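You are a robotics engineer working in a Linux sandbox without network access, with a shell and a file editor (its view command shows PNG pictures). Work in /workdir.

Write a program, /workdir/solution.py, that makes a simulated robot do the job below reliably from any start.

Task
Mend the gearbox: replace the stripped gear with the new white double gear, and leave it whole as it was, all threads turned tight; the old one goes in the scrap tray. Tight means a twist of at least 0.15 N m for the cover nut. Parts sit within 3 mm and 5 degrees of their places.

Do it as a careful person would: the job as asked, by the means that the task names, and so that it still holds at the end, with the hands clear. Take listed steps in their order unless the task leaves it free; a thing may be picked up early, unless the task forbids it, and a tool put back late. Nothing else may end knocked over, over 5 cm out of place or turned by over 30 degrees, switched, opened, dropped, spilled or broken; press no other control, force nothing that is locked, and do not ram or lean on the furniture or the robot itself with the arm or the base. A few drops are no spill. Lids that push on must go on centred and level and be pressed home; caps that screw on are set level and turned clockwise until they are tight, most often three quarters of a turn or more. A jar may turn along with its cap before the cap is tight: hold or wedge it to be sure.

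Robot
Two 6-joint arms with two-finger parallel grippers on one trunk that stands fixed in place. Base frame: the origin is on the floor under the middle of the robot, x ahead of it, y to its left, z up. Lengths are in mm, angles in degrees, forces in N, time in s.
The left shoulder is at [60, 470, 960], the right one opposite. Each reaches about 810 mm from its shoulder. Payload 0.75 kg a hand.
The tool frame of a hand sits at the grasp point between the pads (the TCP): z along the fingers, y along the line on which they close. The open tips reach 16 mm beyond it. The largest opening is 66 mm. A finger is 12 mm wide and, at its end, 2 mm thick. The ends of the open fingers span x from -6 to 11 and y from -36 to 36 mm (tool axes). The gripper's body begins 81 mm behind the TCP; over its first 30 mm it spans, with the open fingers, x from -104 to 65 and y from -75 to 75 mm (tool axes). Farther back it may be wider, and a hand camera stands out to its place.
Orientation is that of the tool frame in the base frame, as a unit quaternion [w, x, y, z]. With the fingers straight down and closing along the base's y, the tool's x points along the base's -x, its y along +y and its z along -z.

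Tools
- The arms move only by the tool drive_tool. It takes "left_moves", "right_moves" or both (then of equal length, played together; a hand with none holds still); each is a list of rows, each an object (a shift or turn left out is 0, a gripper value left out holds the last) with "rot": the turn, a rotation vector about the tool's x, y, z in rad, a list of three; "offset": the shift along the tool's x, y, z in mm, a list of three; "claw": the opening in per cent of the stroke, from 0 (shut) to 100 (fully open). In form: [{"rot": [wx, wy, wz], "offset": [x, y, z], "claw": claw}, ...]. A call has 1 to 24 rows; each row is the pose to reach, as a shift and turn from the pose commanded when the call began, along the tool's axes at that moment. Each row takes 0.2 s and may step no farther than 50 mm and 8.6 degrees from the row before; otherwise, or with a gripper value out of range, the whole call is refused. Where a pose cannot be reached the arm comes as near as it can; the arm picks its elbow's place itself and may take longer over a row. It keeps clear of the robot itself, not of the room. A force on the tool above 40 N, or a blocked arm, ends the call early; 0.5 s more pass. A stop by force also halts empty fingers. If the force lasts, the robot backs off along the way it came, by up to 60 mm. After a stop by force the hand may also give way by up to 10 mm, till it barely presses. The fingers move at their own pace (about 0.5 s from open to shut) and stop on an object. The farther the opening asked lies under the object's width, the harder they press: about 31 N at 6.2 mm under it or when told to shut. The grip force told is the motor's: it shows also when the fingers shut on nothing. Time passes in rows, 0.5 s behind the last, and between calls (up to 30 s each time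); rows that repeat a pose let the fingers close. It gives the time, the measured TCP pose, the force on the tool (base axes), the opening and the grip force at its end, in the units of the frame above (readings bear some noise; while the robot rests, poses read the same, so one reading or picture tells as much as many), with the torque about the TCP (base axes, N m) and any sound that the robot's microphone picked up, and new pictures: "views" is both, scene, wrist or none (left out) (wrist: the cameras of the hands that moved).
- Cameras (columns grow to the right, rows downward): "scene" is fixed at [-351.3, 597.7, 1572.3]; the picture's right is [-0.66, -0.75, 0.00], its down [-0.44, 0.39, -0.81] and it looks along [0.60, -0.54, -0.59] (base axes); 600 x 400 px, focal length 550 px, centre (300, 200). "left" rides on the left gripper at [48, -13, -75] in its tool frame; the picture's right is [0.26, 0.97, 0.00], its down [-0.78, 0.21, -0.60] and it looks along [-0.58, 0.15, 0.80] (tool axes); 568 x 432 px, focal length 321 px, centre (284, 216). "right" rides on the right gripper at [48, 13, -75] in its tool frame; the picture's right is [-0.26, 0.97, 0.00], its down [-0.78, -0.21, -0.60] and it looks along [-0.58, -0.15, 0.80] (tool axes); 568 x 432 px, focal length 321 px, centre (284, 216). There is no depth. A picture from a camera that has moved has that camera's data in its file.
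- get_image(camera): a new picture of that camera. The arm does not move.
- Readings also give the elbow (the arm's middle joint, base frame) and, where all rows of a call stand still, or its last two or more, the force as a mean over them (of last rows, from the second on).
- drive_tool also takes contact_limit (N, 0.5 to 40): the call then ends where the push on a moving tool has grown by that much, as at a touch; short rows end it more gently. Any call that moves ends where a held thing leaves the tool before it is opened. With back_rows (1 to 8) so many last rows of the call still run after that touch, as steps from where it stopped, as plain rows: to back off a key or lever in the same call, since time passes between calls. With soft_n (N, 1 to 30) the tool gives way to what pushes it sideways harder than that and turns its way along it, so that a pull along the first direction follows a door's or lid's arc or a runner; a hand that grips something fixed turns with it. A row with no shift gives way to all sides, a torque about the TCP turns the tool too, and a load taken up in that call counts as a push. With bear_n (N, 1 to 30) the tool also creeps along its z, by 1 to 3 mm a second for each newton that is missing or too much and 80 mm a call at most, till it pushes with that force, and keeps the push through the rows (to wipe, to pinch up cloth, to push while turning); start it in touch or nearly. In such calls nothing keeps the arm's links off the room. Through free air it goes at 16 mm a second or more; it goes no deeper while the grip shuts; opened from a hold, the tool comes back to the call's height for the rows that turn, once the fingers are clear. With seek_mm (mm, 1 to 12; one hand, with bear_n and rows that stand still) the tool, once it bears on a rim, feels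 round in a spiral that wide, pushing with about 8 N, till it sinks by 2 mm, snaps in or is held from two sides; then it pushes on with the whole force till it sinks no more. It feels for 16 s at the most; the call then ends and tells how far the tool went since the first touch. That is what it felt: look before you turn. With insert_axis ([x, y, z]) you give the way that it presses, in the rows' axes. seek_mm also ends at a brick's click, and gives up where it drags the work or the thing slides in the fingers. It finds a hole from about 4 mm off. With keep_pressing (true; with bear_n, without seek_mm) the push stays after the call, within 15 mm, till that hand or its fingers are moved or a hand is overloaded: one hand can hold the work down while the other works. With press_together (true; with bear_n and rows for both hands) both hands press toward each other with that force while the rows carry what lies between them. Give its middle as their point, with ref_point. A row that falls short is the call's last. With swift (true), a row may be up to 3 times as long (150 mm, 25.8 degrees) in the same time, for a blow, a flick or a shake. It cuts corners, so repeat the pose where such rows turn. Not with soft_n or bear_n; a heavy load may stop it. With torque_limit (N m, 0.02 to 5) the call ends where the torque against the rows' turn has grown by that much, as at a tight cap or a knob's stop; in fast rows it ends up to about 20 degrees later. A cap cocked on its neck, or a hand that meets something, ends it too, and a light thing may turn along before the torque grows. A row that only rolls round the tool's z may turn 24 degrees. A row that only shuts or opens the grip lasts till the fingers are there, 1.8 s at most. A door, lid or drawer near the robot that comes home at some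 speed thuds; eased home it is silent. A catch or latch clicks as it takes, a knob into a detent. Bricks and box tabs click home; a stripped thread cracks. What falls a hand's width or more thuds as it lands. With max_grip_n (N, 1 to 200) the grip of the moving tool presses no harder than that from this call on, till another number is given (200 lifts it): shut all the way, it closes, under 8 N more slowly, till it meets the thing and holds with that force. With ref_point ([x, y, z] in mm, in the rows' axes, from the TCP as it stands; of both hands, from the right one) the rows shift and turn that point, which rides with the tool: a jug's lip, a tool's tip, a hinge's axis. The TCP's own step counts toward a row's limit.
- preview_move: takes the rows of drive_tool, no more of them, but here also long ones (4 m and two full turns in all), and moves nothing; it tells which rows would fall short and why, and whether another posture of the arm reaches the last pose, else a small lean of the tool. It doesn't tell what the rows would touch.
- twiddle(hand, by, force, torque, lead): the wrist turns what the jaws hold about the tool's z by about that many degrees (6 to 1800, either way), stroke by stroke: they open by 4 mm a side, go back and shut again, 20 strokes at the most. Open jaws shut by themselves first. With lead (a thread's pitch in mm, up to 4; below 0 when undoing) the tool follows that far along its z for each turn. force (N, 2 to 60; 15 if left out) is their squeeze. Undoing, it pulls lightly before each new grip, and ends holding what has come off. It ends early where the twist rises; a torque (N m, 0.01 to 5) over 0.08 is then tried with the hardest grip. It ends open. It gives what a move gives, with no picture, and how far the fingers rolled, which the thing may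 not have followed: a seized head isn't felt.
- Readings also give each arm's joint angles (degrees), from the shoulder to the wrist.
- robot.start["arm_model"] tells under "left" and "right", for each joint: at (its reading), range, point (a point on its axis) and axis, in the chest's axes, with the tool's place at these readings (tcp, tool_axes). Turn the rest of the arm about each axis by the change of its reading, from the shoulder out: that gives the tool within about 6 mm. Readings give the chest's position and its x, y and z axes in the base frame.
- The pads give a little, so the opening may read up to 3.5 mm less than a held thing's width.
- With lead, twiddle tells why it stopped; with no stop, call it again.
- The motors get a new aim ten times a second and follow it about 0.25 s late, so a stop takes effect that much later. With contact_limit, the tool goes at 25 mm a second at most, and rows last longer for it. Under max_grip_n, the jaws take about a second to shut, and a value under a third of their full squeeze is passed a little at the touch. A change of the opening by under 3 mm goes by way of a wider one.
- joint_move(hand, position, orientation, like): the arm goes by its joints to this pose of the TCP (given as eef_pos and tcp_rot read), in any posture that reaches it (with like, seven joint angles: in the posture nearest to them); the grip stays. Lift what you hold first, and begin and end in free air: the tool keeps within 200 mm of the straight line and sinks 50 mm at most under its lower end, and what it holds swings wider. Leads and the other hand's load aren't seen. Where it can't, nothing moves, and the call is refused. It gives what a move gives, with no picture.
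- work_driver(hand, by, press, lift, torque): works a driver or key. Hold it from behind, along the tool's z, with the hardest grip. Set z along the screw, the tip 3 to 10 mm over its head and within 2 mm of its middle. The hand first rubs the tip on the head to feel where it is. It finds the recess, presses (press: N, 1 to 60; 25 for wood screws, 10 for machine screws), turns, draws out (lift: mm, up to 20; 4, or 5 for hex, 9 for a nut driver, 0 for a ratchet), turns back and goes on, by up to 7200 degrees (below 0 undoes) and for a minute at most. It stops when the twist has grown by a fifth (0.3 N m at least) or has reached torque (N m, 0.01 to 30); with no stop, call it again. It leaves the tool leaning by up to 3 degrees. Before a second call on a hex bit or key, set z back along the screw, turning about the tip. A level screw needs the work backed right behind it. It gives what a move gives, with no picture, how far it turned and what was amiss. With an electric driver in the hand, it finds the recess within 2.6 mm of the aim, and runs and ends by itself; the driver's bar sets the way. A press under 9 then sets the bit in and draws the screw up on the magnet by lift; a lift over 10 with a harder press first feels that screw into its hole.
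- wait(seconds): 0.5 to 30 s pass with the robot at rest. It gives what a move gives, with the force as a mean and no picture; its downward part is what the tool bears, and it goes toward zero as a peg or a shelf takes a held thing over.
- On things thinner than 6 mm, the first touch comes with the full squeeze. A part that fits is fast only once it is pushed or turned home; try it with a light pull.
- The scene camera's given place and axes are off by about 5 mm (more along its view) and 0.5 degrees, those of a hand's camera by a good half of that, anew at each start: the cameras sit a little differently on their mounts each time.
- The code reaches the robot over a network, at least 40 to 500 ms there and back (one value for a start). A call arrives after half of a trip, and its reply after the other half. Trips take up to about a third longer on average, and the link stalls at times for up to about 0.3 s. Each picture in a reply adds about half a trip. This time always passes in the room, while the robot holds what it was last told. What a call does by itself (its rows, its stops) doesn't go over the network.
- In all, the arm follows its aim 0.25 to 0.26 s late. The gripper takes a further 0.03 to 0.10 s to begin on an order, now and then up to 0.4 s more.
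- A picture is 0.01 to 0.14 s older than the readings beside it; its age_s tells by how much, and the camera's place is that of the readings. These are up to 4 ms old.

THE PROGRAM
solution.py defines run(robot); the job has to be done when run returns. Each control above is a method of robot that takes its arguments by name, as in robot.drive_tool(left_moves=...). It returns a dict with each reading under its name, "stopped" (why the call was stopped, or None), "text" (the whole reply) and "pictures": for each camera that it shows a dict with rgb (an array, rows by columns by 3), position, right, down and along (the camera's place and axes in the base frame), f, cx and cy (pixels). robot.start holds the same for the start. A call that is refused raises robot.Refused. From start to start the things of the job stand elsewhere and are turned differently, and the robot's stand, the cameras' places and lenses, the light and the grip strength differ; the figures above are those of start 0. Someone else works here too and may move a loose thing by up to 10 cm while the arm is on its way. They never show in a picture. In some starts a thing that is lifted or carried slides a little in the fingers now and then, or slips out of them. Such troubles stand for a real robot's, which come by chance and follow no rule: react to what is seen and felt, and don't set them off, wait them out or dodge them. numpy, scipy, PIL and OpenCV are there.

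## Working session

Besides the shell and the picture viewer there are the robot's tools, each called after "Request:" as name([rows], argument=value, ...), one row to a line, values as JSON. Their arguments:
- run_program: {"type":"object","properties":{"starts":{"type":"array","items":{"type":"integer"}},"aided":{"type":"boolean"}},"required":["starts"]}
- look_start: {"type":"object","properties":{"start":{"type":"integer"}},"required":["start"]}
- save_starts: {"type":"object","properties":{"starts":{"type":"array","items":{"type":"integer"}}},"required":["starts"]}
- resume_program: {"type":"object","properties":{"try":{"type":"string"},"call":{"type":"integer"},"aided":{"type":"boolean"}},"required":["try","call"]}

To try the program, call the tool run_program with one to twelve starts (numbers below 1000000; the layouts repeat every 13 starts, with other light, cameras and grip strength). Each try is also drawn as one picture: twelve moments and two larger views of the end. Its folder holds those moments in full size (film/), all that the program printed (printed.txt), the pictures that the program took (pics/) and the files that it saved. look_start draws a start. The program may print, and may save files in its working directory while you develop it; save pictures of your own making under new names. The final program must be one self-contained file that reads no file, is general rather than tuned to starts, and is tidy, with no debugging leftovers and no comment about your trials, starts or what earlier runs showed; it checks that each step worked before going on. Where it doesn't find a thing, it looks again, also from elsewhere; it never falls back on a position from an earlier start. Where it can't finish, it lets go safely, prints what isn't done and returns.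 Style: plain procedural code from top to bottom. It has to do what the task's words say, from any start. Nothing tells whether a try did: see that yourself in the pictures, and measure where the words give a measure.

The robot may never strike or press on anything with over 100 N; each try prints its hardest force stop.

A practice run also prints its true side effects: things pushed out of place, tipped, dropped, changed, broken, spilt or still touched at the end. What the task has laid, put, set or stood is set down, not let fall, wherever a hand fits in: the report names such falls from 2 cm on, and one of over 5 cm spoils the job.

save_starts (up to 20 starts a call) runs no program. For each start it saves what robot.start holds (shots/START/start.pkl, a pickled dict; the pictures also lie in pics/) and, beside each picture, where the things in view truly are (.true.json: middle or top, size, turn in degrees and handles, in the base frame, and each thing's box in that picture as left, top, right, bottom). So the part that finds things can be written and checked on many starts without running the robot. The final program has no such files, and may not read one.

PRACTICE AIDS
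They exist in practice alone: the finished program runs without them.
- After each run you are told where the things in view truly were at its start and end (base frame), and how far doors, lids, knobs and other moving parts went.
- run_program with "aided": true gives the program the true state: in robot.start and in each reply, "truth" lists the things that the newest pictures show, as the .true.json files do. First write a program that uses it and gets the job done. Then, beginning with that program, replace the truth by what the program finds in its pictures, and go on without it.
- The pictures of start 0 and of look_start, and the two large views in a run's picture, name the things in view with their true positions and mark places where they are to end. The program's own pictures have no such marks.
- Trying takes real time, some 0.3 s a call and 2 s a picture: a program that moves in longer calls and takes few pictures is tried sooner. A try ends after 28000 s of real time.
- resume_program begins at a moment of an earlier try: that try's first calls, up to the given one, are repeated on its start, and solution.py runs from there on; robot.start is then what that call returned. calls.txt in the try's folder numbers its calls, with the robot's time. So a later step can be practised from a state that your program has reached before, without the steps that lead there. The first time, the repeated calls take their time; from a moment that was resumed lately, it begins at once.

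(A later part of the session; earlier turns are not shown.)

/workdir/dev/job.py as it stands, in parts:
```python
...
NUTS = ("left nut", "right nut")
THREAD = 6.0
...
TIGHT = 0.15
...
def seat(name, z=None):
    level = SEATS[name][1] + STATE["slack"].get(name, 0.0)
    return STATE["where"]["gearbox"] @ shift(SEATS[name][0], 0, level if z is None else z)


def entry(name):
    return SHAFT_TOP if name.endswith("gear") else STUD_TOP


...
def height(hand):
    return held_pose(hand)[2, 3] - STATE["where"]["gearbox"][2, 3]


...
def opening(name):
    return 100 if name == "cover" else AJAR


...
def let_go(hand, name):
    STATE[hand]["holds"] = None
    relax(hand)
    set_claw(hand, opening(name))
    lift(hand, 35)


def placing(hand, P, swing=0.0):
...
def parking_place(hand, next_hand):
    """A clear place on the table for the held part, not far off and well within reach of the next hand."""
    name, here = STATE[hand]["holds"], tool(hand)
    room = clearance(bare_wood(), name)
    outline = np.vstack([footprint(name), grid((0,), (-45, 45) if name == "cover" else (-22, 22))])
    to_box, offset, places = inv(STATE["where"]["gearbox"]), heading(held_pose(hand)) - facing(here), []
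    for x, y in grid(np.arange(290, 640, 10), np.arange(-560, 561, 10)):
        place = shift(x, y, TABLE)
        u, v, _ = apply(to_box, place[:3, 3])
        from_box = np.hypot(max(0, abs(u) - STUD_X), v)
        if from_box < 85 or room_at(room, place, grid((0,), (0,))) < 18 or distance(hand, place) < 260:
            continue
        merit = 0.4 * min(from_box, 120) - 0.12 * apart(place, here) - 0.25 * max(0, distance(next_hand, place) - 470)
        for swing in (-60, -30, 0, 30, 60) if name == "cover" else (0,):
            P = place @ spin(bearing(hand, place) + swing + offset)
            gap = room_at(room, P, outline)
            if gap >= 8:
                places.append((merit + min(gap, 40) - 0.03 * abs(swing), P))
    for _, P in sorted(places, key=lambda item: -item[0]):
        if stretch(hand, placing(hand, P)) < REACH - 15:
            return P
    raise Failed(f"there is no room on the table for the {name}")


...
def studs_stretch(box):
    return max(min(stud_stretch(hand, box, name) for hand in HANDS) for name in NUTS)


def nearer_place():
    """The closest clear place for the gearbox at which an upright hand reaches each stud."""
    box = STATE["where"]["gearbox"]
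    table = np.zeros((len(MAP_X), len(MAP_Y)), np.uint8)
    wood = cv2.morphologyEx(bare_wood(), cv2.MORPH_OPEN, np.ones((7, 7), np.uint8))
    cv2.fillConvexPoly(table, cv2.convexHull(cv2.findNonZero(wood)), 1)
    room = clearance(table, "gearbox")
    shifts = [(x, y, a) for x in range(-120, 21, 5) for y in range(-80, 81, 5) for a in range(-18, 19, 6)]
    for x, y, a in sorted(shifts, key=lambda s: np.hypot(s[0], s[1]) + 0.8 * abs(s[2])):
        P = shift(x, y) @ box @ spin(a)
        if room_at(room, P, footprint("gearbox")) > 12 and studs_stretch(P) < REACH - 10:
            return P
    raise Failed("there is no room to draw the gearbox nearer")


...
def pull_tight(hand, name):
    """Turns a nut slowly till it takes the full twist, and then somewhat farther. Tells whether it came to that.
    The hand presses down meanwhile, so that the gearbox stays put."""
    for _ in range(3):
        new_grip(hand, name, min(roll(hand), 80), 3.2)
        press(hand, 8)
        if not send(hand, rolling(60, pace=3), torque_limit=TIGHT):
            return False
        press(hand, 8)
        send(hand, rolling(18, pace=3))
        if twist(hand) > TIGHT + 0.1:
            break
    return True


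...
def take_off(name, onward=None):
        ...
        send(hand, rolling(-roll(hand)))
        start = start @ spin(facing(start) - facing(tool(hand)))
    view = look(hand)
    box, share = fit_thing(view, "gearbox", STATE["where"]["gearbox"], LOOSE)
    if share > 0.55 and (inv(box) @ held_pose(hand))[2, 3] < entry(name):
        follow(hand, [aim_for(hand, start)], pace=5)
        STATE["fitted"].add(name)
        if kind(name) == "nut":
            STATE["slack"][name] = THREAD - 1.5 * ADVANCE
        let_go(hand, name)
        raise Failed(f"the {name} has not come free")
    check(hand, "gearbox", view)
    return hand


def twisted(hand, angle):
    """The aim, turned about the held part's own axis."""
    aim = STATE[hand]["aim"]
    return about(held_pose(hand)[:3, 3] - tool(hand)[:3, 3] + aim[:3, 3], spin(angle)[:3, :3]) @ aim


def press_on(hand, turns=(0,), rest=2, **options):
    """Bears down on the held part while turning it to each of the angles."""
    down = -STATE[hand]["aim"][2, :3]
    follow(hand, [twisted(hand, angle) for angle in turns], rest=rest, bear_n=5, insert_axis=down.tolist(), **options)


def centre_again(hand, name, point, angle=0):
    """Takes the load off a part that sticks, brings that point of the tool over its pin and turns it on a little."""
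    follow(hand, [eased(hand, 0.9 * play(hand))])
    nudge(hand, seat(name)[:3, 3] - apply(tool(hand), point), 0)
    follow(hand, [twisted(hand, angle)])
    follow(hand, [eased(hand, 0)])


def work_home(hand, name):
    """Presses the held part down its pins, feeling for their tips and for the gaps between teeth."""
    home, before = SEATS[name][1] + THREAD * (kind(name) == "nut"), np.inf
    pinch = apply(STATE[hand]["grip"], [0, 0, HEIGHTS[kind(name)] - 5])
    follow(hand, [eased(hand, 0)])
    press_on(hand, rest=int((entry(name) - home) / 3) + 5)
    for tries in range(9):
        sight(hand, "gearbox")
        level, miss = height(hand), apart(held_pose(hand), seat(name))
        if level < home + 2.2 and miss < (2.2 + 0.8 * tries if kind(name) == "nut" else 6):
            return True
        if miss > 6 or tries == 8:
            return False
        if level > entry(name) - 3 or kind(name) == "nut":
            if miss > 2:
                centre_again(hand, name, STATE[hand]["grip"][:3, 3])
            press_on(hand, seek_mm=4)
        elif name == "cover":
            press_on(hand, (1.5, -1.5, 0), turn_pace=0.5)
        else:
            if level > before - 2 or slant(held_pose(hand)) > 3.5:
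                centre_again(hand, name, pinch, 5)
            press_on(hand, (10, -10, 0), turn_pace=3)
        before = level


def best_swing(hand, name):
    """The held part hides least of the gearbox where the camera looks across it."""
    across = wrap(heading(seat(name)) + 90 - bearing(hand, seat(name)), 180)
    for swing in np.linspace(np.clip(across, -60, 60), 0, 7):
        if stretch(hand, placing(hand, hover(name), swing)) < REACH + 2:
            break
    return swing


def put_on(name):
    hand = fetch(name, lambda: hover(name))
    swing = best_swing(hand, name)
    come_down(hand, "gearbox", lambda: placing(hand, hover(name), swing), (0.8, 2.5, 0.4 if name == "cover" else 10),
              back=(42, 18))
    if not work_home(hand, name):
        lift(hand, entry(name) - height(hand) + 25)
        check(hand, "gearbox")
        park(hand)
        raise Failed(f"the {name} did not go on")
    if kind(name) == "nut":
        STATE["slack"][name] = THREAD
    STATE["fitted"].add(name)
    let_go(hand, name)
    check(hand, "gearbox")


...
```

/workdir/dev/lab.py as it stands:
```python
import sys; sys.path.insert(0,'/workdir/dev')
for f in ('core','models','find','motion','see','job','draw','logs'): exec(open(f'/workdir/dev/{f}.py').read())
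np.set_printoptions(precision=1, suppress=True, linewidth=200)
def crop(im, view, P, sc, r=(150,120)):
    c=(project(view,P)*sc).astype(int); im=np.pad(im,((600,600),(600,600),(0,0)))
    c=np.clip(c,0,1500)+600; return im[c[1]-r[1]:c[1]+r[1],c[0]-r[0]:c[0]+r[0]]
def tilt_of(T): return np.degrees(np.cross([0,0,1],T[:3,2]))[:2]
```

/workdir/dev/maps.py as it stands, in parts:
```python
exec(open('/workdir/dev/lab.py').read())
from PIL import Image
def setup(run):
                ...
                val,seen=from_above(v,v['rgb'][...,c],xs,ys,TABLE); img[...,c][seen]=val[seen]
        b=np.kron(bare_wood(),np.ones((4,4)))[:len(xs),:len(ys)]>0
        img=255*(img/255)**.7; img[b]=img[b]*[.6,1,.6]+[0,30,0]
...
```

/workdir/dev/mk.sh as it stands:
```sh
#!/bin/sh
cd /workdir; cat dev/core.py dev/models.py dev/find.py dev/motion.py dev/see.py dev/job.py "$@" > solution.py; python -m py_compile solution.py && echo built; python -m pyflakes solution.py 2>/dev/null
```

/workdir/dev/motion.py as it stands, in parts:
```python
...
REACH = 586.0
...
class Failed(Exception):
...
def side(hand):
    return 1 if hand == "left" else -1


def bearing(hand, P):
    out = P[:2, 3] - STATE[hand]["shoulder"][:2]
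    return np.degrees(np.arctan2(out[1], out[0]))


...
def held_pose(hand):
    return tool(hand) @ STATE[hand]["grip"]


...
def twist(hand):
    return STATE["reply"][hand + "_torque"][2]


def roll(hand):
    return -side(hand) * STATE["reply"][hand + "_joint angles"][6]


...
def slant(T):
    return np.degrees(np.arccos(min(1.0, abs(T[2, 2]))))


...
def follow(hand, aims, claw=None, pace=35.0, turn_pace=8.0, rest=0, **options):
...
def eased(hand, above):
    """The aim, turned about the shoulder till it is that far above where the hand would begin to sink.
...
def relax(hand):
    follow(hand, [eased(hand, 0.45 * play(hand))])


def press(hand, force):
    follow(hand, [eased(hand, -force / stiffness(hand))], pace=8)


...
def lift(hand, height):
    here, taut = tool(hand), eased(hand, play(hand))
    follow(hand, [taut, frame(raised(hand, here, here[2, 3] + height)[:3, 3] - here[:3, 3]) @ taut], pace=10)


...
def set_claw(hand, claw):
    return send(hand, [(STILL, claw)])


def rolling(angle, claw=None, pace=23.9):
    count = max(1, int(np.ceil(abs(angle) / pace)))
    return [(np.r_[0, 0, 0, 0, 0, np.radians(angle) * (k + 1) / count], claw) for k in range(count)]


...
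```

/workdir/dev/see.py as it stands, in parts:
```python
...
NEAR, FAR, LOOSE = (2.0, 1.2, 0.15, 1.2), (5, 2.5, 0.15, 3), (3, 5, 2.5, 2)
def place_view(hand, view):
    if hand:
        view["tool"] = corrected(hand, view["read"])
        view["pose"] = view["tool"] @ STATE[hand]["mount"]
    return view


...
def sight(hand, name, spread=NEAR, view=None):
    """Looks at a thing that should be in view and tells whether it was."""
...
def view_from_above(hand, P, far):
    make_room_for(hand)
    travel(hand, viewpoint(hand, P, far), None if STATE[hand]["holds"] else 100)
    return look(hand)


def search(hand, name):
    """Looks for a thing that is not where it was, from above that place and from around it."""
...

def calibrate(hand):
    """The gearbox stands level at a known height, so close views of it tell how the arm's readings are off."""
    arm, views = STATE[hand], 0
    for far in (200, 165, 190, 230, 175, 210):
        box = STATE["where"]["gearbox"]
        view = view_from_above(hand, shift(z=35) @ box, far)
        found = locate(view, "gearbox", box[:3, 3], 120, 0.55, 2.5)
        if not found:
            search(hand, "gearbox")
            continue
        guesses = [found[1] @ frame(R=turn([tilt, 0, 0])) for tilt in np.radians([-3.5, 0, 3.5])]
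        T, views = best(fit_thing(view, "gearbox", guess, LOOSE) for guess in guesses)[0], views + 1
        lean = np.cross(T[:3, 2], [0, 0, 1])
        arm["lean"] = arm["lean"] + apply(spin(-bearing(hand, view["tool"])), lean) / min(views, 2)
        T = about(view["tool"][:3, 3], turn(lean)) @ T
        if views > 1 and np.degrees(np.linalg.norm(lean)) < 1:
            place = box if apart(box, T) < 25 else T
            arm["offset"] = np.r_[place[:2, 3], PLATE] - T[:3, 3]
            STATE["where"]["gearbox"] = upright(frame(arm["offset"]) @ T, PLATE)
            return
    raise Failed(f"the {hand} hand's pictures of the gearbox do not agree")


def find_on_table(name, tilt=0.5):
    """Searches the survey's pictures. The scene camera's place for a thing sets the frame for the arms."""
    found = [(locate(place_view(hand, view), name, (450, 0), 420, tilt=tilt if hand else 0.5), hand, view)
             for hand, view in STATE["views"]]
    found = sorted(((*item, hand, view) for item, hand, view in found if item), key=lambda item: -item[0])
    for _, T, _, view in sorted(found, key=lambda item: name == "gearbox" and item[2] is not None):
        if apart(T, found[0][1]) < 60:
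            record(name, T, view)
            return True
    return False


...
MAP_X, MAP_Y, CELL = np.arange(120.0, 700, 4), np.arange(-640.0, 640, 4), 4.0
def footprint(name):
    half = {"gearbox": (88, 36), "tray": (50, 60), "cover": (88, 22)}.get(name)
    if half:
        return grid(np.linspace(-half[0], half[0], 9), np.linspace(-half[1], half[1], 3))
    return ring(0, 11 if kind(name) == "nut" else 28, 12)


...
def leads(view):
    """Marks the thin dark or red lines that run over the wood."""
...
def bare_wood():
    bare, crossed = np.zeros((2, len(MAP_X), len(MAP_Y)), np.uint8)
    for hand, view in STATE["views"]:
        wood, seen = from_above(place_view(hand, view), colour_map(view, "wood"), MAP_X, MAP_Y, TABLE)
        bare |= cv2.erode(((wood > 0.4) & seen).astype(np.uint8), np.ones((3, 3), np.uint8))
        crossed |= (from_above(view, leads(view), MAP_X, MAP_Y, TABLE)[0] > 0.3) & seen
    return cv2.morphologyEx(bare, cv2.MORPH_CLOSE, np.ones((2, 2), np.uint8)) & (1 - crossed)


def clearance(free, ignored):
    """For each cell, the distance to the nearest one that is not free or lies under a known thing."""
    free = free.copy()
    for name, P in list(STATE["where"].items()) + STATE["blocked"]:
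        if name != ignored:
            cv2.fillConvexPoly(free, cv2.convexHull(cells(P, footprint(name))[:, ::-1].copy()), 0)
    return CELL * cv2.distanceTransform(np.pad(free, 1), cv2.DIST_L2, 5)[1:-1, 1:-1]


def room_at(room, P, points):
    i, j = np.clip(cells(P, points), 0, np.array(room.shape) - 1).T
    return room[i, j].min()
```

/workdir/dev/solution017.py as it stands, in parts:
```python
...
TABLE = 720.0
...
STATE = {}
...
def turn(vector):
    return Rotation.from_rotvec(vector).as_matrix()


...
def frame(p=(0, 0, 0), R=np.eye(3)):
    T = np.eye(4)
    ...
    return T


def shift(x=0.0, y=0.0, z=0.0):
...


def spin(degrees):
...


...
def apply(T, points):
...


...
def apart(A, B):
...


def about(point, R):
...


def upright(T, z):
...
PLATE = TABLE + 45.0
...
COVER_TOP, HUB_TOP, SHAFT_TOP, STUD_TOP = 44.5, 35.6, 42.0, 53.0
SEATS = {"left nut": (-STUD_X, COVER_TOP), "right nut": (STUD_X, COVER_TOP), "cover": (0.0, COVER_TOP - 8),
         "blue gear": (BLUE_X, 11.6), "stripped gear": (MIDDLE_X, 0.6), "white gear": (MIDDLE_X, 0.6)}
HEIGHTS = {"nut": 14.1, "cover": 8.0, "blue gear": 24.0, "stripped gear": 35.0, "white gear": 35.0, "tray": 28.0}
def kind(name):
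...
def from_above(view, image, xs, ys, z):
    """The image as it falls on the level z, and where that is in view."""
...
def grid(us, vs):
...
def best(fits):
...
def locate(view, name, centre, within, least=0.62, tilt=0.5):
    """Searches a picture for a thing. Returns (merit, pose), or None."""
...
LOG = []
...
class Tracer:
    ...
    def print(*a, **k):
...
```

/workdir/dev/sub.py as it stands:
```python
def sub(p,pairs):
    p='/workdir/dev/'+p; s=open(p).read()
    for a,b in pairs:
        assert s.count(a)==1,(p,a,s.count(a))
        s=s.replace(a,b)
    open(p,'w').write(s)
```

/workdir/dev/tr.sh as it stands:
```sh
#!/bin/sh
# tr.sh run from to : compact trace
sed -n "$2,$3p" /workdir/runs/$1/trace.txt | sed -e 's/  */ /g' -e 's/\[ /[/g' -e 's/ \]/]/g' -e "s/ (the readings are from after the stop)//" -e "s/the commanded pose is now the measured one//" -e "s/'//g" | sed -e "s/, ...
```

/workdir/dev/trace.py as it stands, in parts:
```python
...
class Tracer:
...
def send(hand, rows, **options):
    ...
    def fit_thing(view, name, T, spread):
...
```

View /tmp/a.png

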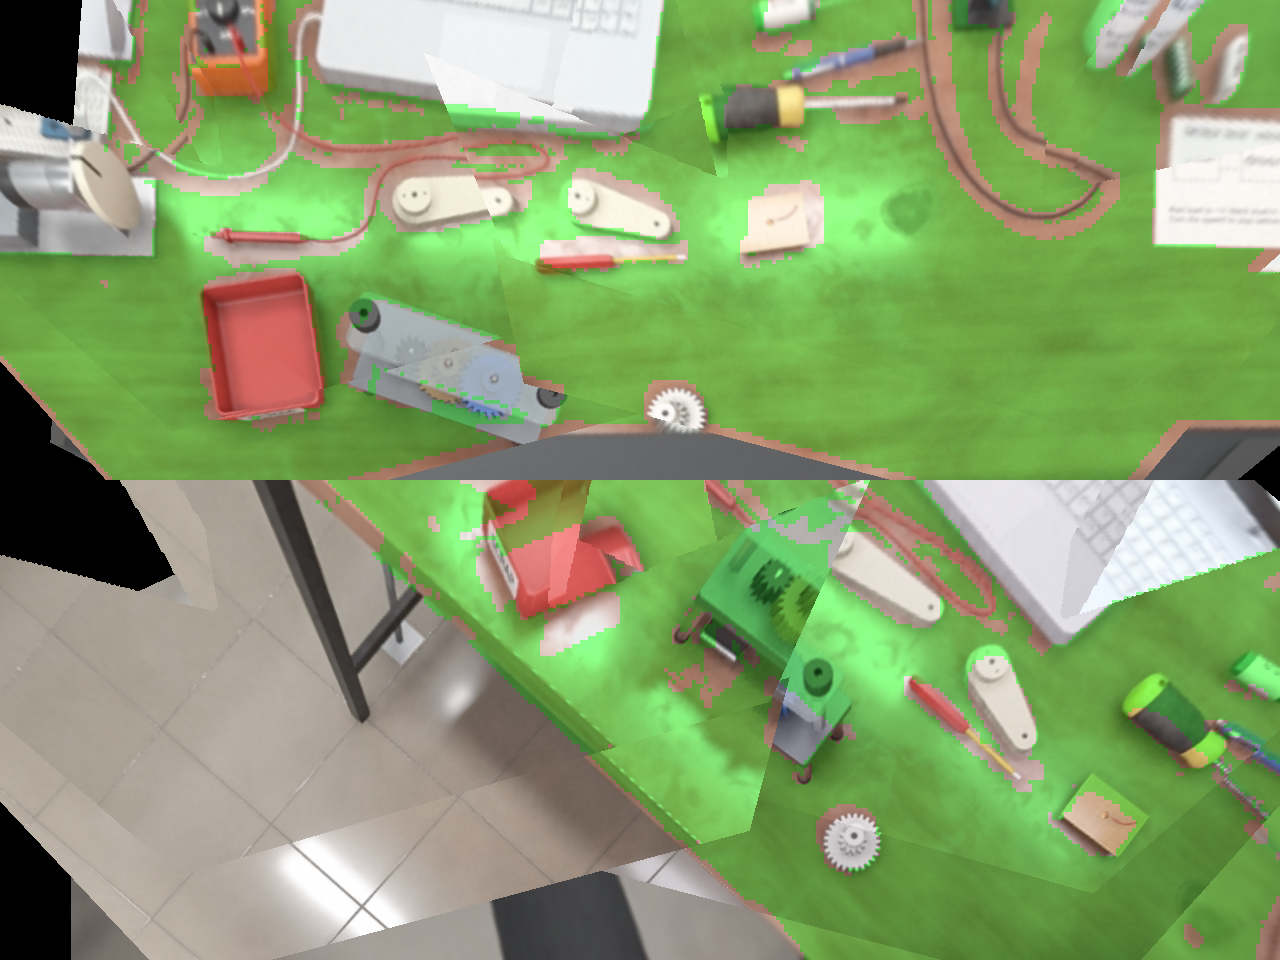

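```bash
cd /workdir/dev; cat > /tmp/e4.py <<'EOF'
import sys; sys.path.insert(0,'/workdir/dev')
from sub import sub
sub('see.py',[('''def clearance(free, ignored):''','''def table_top(wood):
    """The hull of the bare wood, less a border that may be the table's side."""
    top = np.zeros_like(wood)
    wide = cv2.morphologyEx(wood, cv2.MORPH_OPEN, np.ones((7, 7), np.uint8))
    cv2.fillConvexPoly(top, cv2.convexHull(cv2.findNonZero(wide)), 1)
    return cv2.erode(top, cv2.getStructuringElement(cv2.MORPH_ELLIPSE, (9, 9)))


def clearance(free, ignored):''')])
sub('job.py',[('''    table = np.zeros((len(MAP_X), len(MAP_Y)), np.uint8)
    wood = cv2.morphologyEx(bare_wood(), cv2.MORPH_OPEN, np.ones((7, 7), np.uint8))
    cv2.fillConvexPoly(table, cv2.convexHull(cv2.findNonZero(wood)), 1)
    room = clearance(table, "gearbox")
''','''    room = clearance(table_top(bare_wood()), "gearbox")
'''),
('''    room = clearance(bare_wood(), name)
''','''    wood = bare_wood()
    room = clearance(wood & table_top(wood), name)
'''),
])
EOF
python /tmp/e4.py; cat > parks.py <<'EOF'
src=open('/workdir/dev/maps.py').read().split("if __name__")[0]; exec(src)
import glob,re,time
for d in sorted(glob.glob('/workdir/runs/'+sys.argv[1]+'*')):
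    run=d.split('/')[-1]
    try: LOG=setup(run)
    except StopIteration: continue
    E={e[0]:e for e in LOG}; views=STATE['views']; out=[]; W=bare_wood(); bare_wood_=bare_wood
    bare_wood=lambda:W
    if studs_stretch(STATE['where']['gearbox'])>REACH:
        try: P=nearer_place(); out.append('slide %.0f'%apart(P,STATE['where']['gearbox']))
        except Failed as t: out.append('NO SLIDE')
    placed={}
    for l in open(d+'/trace.txt'):
        m=re.match(r'\s*(\d+) t=\d+ (.) travel<park',l)
        if not m: continue
        n=int(m.group(1)); hand={'l':'left','r':'right'}[m.group(2)]
        STATE.update(E[n][4]); STATE['views']=views; STATE['reply']=E[max(k for k in E if k<n and E[k][1]=='drive_tool')][3]
        name=STATE[hand]['holds']
        for k in placed:
            if k in STATE['where']: STATE['where'][k]=placed[k]
        try:
            P=placed[name]=parking_place(hand,hand); room=clearance(W&table_top(W),name)
            out.append('%s %d,%d g%d'%(name[:2],P[0,3],P[1,3],room_at(room,P,np.vstack([footprint(name), grid((0,), (-45, 45) if name == "cover" else (-22, 22))]))))
        except Failed: out.append(name+' NO ROOM')
    bare_wood=bare_wood_
    print(run[9:],int(run[9:])%13,' | '.join(out))
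EOF
cd ..; python dev/parks.py 018; python dev/parks.py 017
```

```text
45 6 le 310,310 g39 | ri 410,-200 g40 | co 350,420 g40 | bl 350,-250 g39
46 7 slide 36 | le 310,-290 g40 | ri 360,-330 g35 | co 390,-80 g8 | bl 300,-360 g30 | wh 520,-220 g25
47 8 le 320,120 g40 | ri 410,-250 g43 | co 400,-340 g43 | co 400,-340 g43 | bl 330,-90 g34
48 9 slide 11 | le 410,280 g42 | ri 470,320 g43 | co 450,420 g42 | co 450,420 g42 | bl 520,370 g29
49 10 le 340,330 g42 | ri 340,-100 g44 | co 410,-320 g43 | co 410,-320 g43 | bl 440,-250 g23
50 11 slide 74 | le 460,-220 g39 | ri 310,-300 g79 | co 370,-300 g12 | bl 490,-160 g28
52 0 slide 11 | le 400,310 g42 | ri 440,-210 g39 | co 450,500 g37 | bl 380,120 g19
53 1 le 290,300 g39 | ri 290,-220 g41 | bl 370,-250 g40
54 2 le 390,290 g40 | ri 440,-210 g42 | co 430,520 g32 | co 430,520 g32 | bl 380,180 g16
55 3 slide 14 | le 440,180 g42 | ri 330,-200 g68 | co 340,-320 g39 | bl 290,10 g37
56 4 le 420,150 g38 | ri 370,70 g43 | co 340,490 g16 | bl 430,200 g12
33 7 slide 36 | le 360,-130 g33 | ri 290,-280 g39 | co 300,-350 g8 | bl 300,-170 g11
34 8 le 340,120 g36 | ri 450,-220 g50 | co 430,-310 g39 | bl 350,-100 g26
35 9 slide 11 | le 410,290 g54 | ri 470,320 g43 | co 450,440 g40 | bl 510,380 g31
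36 10 le 330,320 g39 | ri 470,-240 g42 | co 400,-300 g40 | bl 330,-120 g22
37 11 slide 71 | le 450,-230 g43 | ri 350,-320 g57 | co 290,-300 g16 | bl 410,-280 g25
38 12 slide 0 | le 350,360 g42 | ri 420,-180 g43 | co 400,450 g43 | bl 450,150 g28
39 0 slide 11 | le 390,320 g43 | ri 430,-210 g39 | bl 410,420 g44 | le 390,330 g44
40 1 le 290,230 g36 | ri 290,-90 g36 | co 340,430 g40 | bl 400,130 g26
41 2 le 390,270 g39 | ri 380,-220 g40 | co 470,380 g39 | bl 490,470 g41
42 3 slide 16 | le 440,210 g37 | ri 370,-220 g75 | co 370,-320 g39
43 4 le 420,190 g44 | ri 390,120 g45 | co 320,520 g36 | bl 360,40 g39
44 5 le 350,170 g44 | ri 340,-190 g40 | co 350,290 g20 | bl 450,-230 g40
```

```bash
cd /workdir; sed -i 's/b=np.kron(bare_wood(),/b=np.kron(bare_wood()\&table_top(bare_wood()),/; s/\[:480\])/[60:540])/' dev/maps.py; python dev/maps.py 017_start33 018_start50
```

```text
(no output)
```

View /tmp/a.png

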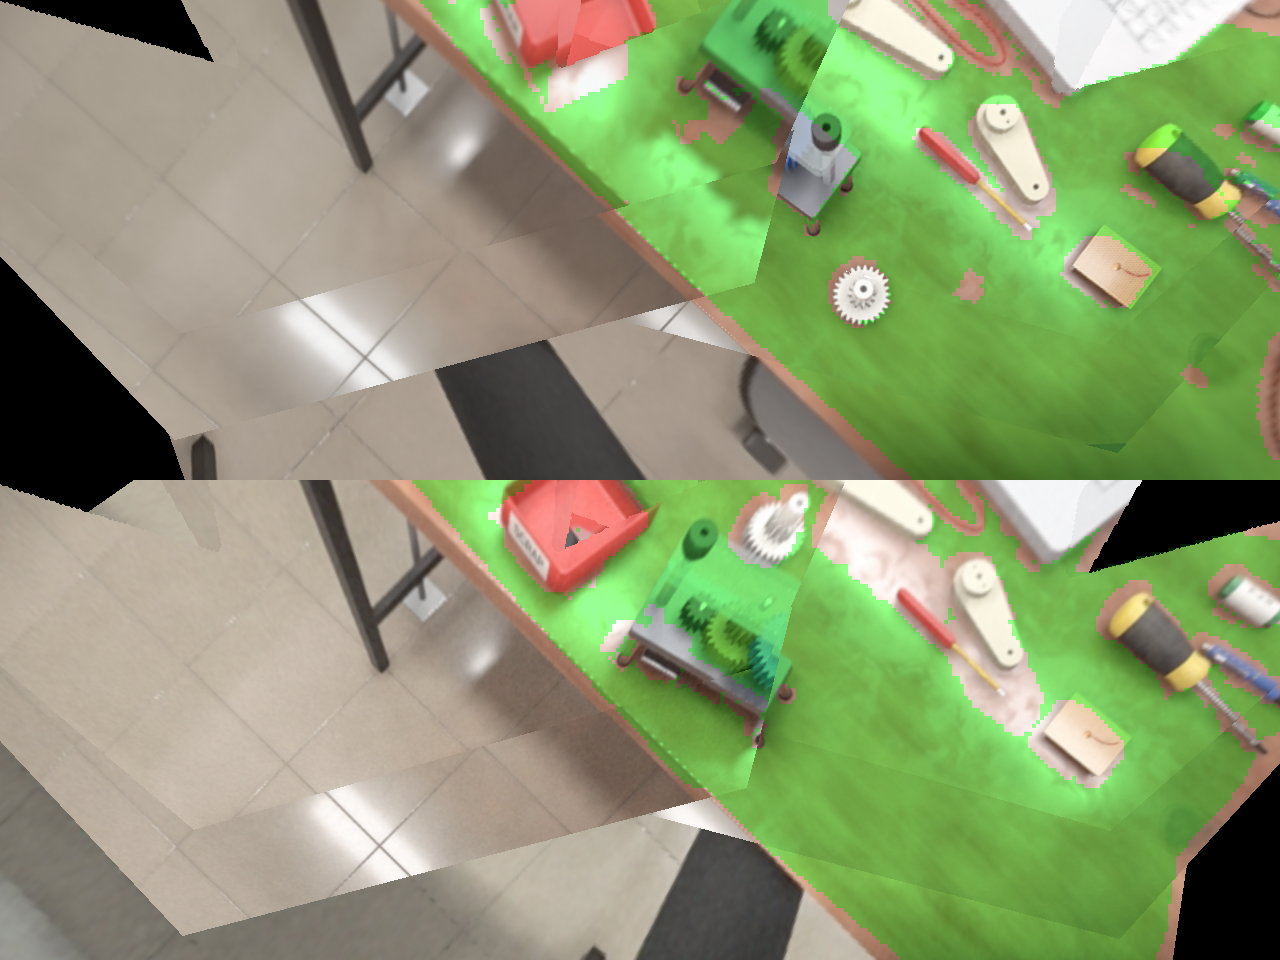

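```bash
cd /workdir/dev; cat > /tmp/e5.py <<'EOF'
import sys; sys.path.insert(0,'/workdir/dev')
from sub import sub
sub('see.py',[('''        crossed |= (from_above(view, leads(view), MAP_X, MAP_Y, TABLE)[0] > 0.3) & seen
''','''        if hand:
            crossed |= (from_above(view, leads(view), MAP_X, MAP_Y, TABLE)[0] > 0.3) & seen
''')])
sub('job.py',[('''            if gap >= 8:
                places.append((merit + min(gap, 40) - 0.03 * abs(swing), P))
''','''            if gap >= 4:
                waste = 0.8 * gap * (kind(name) == "nut")
                places.append((merit + 20 * np.log(min(gap, 40)) - waste - 0.03 * abs(swing), P))
'''),
('''for swing in (-60, -30, 0, 30, 60) if name == "cover" else (0,):''','''for swing in range(-80, 81, 20) if name == "cover" else (0,):'''),
('''    """A clear place on the table for the held part, not far off and well within reach of the next hand."""''',
'''    """A clear place on the table for the held part, not far off and well within reach of the next hand.
    The nuts leave the widest spaces to the larger parts."""'''),
])
EOF
python /tmp/e5.py; cd ..; python dev/parks.py 018; python dev/parks.py 017
```

```text
45 6 le 290,170 g14 | ri 400,-180 g24 | co 350,400 g40 | bl 360,-250 g40
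46 7 slide 36 | le 340,-120 g22 | ri 370,-330 g25 | co 290,-310 g29 | bl 490,-440 g20 | wh 390,-80 g23
47 8 le 310,130 g28 | ri 410,-220 g29 | co 400,-320 g40 | co 400,-340 g44 | bl 330,-90 g34
48 9 slide 11 | le 450,260 g23 | ri 410,280 g21 | co 460,370 g37 | co 450,410 g40 | bl 390,350 g28
49 10 le 320,140 g20 | ri 350,-120 g19 | co 410,-320 g43 | co 410,-320 g43 | bl 330,-60 g24
50 11 slide 74 | le 460,-230 g33 | ri 400,-290 g23 | co 290,-320 g43 | bl 490,-160 g31
52 0 slide 11 | le 370,190 g20 | ri 440,-190 g23 | co 420,380 g21 | bl 380,130 g20
53 1 le 290,210 g26 | ri 410,-160 g16 | bl 340,-250 g40
54 2 le 380,210 g24 | ri 370,-180 g19 | co 430,520 g32 | co 430,520 g32 | bl 390,290 g24
55 3 slide 14 | le 420,170 g20 | ri 410,-230 g24 | co 330,-260 g39 | bl 290,10 g37
56 4 le 430,180 g24 | ri 420,130 g24 | co 320,500 g23 | bl 370,40 g40
33 7 slide 36 | le 360,-110 g22 | ri 370,-350 g26 | co 290,-320 g28 | bl 320,-150 g14
34 8 le 320,150 g16 | ri 430,-220 g28 | co 430,-310 g39 | bl 350,-100 g26
35 9 slide 11 | le 380,300 g24 | ri 440,270 g19 | co 460,390 g43 | bl 390,360 g20
36 10 le 300,150 g17 | ri 340,-110 g23 | co 400,-290 g44 | bl 330,-230 g28
37 11 slide 71 | le 470,-240 g22 | ri 400,-310 g19 | co 290,-330 g39 | bl 490,-170 g34
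38 12 slide 0 | le 460,180 g19 | ri 410,-150 g28 | co 400,390 g31 | bl 450,110 g24
39 0 slide 11 | le 380,240 g24 | ri 430,-190 g21 | bl 410,420 g44 | le 370,220 g20
40 1 le 300,240 g21 | ri 290,-100 g28 | co 330,420 g40 | bl 400,130 g26
41 2 le 390,230 g21 | ri 440,-200 g24 | co 470,380 g39 | bl 400,300 g28
42 3 slide 16 | le 430,180 g24 | ri 430,-220 g28 | co 340,-250 g39
43 4 le 440,250 g22 | ri 420,200 g24 | co 370,80 g25 | bl 320,510 g49
44 5 le 330,140 g28 | ri 360,-180 g22 | co 370,310 g35 | bl 450,-230 g40
```

```bash
cd /workdir; dev/tr.sh 018_start46 252 277 225 | grep -v 'nudge\|relax'
```

```text
 #224 gearbox [450.6 -152.7 763.7] -120.4 [wh 0.83, ge 0.85] T(442 -159 769 y-123 t0) grip [2.7 0.1 40.8] rel [7.8 1.7 86.8] tilt [-0.3 -0.3] H(443 -160 869 y117 t1)
225 t=355 r lower<come_down [454.9 -150.3 867.6] off [-1.2 -2.5 4.] F [0.4, -0.3, 2.1] 0.01 w 16.6 32.9 roll 61.3 
 #226 gearbox [450.7 -152.9 763.6] -120.3 [wh 0.84, ge 0.83] T(442 -159 769 y-123 t0) grip [2.7 0.1 40.8] rel [2.4 -0.3 62.7] tilt [-0.1 -0.5] H(444 -155 845 y117 t1)
227 t=356 r lower<come_down [456.9 -147.8 851.5] off [-0.5 -1.7 4.7] F [1.8, 1.7, 1.4] 0.03 w 16.6 32.6 roll 61.3 
 #229 gearbox [451.1 -153.2 763.6] -120.3 [wh 0.84, ge 0.83] T(442 -159 769 y-123 t0) grip [2.7 0. 40.8] rel [-1.5 -0.1 46.2] tilt [0.2 0.4] H(446 -152 829 y117 t1)
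 settled True [-0.4 -1.2 -0.3] -> [0.4 0.9 -0.9] slant 0.6 swing 0.3
235 t=363 r work_home<put_on [456.6 -148.4 850.8] off [-0.8 -1.1 3.7] F [1.2, 1.3, 3.0] -0.04 w 16.6 32.7 roll 61.8 
236 t=367 r press_on<work_home [457.5 -148. 846.2] off [0.1 -0.7 7.9] F [-1.0, -2.0, 6.7] 0.01 w 16.6 33.3 roll 61.8 
 #237 gearbox [450.8 -153.2 763.5] -120.3 [wh 0.83, ge 0.83] T(442 -159 769 y-123 t0) grip [2.8 -0.3 40.6] rel [-1.4 0.9 41.4] tilt [0.4 -0.3] H(447 -152 824 y117 t1)
238 t=377 r press_on<work_home [448.8 -144.1 845.1] off [-8.6 3.2 7.8] F [-8.3, -6.9, 9.9] -0.01 w 16.8 32.7 roll 62.9 [the right tool went since the first touch: [-8.9, 3.6, -1.5]]
 #239 gearbox [451.1 -152.9 763.4] -120.2 [wh 0.86, ge 0.84] T(442 -159 769 y-123 t0) grip [2.5 -0.4 39.4] rel [0.3 -8.3 41.7] tilt [0.7 -0.7] H(438 -149 824 y113 t2)
240 t=379 r lift<put_on [450.5 -142.6 868.7] off [-11.6 0.8 -22.] F [-1.0, -0.6, -4.0] -0.01 w 16.8 32.6 roll 62.9 
 #241 gearbox [451.3 -152.5 763.9] -120.3 [wh 0.87, ge 0.84] T(442 -159 769 y-123 t0) grip [2.6 -0.4 39.2] rel [-1.7 -7.7 64.9] tilt [0.7 -0.3] H(440 -147 848 y113 t1)
242 t=384 r travel<park [386.2 -52.7 792.6] off [-5.9 3.7 3.] F [1.8, 1.0, 1.5] 0.01 w 16.8 33.6 roll 2.1 
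244 t=387 r touch_down<park [389.6 -55. 757.8] off [0. 0. 0.] F [2.5, 2.6, 2.4] 0.0 w 16.8 32.7 roll 1.2 stopped in row 9 (right hand): the force on the tool changed by as much as was asked; the commanded pose now lies on the
246 t=389 r set_claw<let_go [388.8 -55.2 758.2] off [-2.9 -2.9 -8.5] F [3.5, 4.7, -2.3] 0.01 w 32.8 0.1 roll 1.0 
247 t=391 r lift<let_go [389.7 -53.9 800.9] off [-5.2 -5.7 -15.8] F [-1.4, -0.5, -3.5] 0.03 w 32.8 0.1 roll 1.0 
 #248 white gear [388. -58.2 719.5] 43.2 [wh 0.93, wh 0.90] T(380 -64 737 y-174 t0) 
!!!!! Once more: the white gear did not go on []
```

```bash
cd /workdir/dev; cat > /tmp/e6.py <<'EOF'
import sys; sys.path.insert(0,'/workdir/dev')
from sub import sub
s=open('job.py').read()
a=s.index('def work_home'); b=s.index('def best_swing')
s=s[:a]+'''def work_home(hand, name):
    """Presses the held part down its pins, feeling for their tips and for the gaps between teeth."""
    home, before = SEATS[name][1], np.inf
    pinch = apply(STATE[hand]["grip"], [0, 0, HEIGHTS[name] - 5])
    follow(hand, [eased(hand, 0)])
    press_on(hand, rest=int((entry(name) - home) / 3) + 5)
    for tries in range(9):
        sight(hand, "gearbox")
        level, miss = height(hand), apart(held_pose(hand), seat(name))
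        if miss > 6 or level < home + 2.2 or tries == 8:
            return miss <= 6 and level < home + 2.2
        if level > entry(name) - 3:
            if miss > 1.5:
                centre_again(hand, name, STATE[hand]["grip"][:3, 3])
            press_on(hand, seek_mm=4)
        elif name == "cover":
            press_on(hand, (1.5, -1.5, 0), turn_pace=0.5)
        else:
            if level > before - 2 or slant(held_pose(hand)) > 3.5:
                centre_again(hand, name, pinch, 5)
            press_on(hand, (10, -10, 0), turn_pace=3)
        before = level


def start_thread(hand, name):
    """Sets the held nut on its stud and turns it till the thread has caught. Tells whether it stayed there."""
    def on_stud():
        sight(hand, "gearbox")
        return apart(held_pose(hand), seat(name)) < 2 and height(hand) < STUD_TOP

    follow(hand, [eased(hand, 0)])
    for _ in range(3):
        follow(hand, [shift(z=min(0, COVER_TOP + THREAD - 1 - height(hand))) @ STATE[hand]["aim"]], pace=2)
        press(hand, 3)
        if on_stud():
            follow(hand, [twisted(hand, max(-150, roll(hand) - 160))])
            return on_stud()
        centre_again(hand, name, STATE[hand]["grip"][:3, 3])
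    return False


'''+s[b:]
open('job.py','w').write(s)
sub('job.py',[('''    if not work_home(hand, name):
''','''    if not (start_thread if kind(name) == "nut" else work_home)(hand, name):
'''),
('''        STATE["slack"][name] = THREAD
    STATE["fitted"].add(name)
    let_go(hand, name)
''','''        STATE["slack"][name] = THREAD - 0.3
    STATE["fitted"].add(name)
    let_go(hand, name)
'''),
('''    STATE[hand]["holds"] = None
    relax(hand)
    set_claw(hand, opening(name))
    lift(hand, 35)
''','''    STATE[hand]["holds"] = None
    if name not in STATE["fitted"] & set(NUTS):
        relax(hand)
    set_claw(hand, opening(name))
    lift(hand, 35)
'''),
('''        press(hand, 8)
        send(hand, rolling(18, pace=3))
        if twist(hand) > TIGHT + 0.1:
''','''        send(hand, rolling(18, pace=3))
        if twist(hand) > TIGHT + 0.06:
'''),
('''    The hand presses down meanwhile, so that the gearbox stays put."""''','''    Up to the full twist the hand presses down, so that the gearbox stays put."""'''),
])
s=open('see.py').read()
a=s.index('def calibrate'); b=s.index('def find_on_table')
s=s[:a]+'''def calibrate(hand):
    """The gearbox stands level at a known height, so close views of it tell how the arm's readings are off."""
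    arm, leans = STATE[hand], []
    for far in (200, 165, 190, 230, 175, 210, 160, 180):
        box = STATE["where"]["gearbox"]
        view = view_from_above(hand, shift(z=35) @ box, far)
        found = locate(view, "gearbox", box[:3, 3], 120, 0.55, 2.5)
        if not found:
            search(hand, "gearbox")
            continue
        guesses = [found[1] @ frame(R=turn([tilt, 0, 0])) for tilt in np.radians([-3.5, 0, 3.5])]
        T = best(fit_thing(view, "gearbox", guess, LOOSE) for guess in guesses)[0]
        lean = np.cross(T[:3, 2], [0, 0, 1])
        leans.append(arm["lean"] + apply(spin(-bearing(hand, view["tool"])), lean))
        agreeing = [other for other in leans if np.degrees(np.linalg.norm(other - leans[-1])) < 0.5 + 0.2 * len(leans)]
        arm["lean"] = np.mean(agreeing, 0)
        if len(agreeing) > 0.5 * max(2, len(leans)):
            T = about(view["tool"][:3, 3], turn(lean)) @ T
            place = box if apart(box, T) < 25 else T
            arm["offset"] = np.r_[place[:2, 3], PLATE] - T[:3, 3]
            STATE["where"]["gearbox"] = upright(frame(arm["offset"]) @ T, PLATE)
            return
    raise Failed(f"the {hand} hand's pictures of the gearbox do not agree")


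'''+s[b:]
open('see.py','w').write(s)
EOF
python /tmp/e6.py; ./mk.sh dev/trace.py; cd ..; grep -c 'calibrated' runs/018_*/trace.txt | head -3; for r in runs/01[78]_*; do echo -n "$(basename $r | cut -c10-): "; awk '/<genexpr> gearbox/{n++} /calibrated/{printf "%d ", n/3; n=0}' $r/trace.txt; done; echo
```

```text
built
runs/018_start45/trace.txt:2
runs/018_start46/trace.txt:2
runs/018_start47/trace.txt:2
33: 2 2 34: 2 2 35: 2 2 36: 2 2 37: 2 2 38: 2 3 39: 2 2 40: 2 2 41: 2 2 42: 2 2 43: 2 2 44: 3 2 45: 2 2 46: 2 2 47: 2 2 48: 2 2 49: 2 2 50: 2 2 51: 2 52: 2 2 53: 2 2 54: 2 2 55: 2 2 56: 2 2 
```

```bash
cd /workdir/dev; cat > /tmp/e7.py <<'EOF'
import sys; sys.path.insert(0,'/workdir/dev')
from sub import sub
sub('job.py',[('''            follow(hand, [twisted(hand, max(-150, roll(hand) - 160))])
''','''            follow(hand, [twisted(hand, -angle) for angle in np.arange(15, min(151, 160 - roll(hand)), 15)])
''')])
EOF
python /tmp/e7.py; ./mk.sh dev/trace.py; cd ..;  timeout 200 python -u dev/mock.py 0 0 13 2>&1 | cut -c1-200
```

```text
built
0 OK t=650 calls=325 pics=134 box moved 20 0 cover:l1 white:r20 [] []
1 OK t=644 calls=315 pics=130 box moved 0 0 cover:l1 [] []
2 OK t=638 calls=315 pics=130 box moved 0 0 cover:l1 blue :l6 white:r18 [] []
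3 OK t=655 calls=325 pics=134 box moved 11 -0 cover:r1 strip:l12 [] []
4 BAD t=231 calls=110 pics=45 box moved 0 0  [] ['Once more: there is no room on the table for the blue gear', 'Once more: there is no room on the table for the blue gear', 'Once more: there is no roo
5 OK t=649 calls=317 pics=130 box moved 0 0 cover:l1 white:r8 [] []
6 OK t=648 calls=317 pics=130 box moved 0 0 cover:l1 white:r6 [] []
7 OK t=653 calls=330 pics=138 box moved 0 -0 strip:l42 [] []
8 OK t=633 calls=313 pics=130 box moved 0 0 cover:r1 strip:l12 [] []
9 OK t=615 calls=308 pics=130 box moved 0 0 cover:l1 white:r22 [] []
10 OK t=651 calls=317 pics=130 box moved 0 0 cover:l7 blue :r2 strip:l6 white:r6 [] []
11 OK t=674 calls=336 pics=138 box moved 0 -0 strip:l24 white:r12 [] []
12 OK t=665 calls=333 pics=138 box moved 0 0 white:r12 [] []
```

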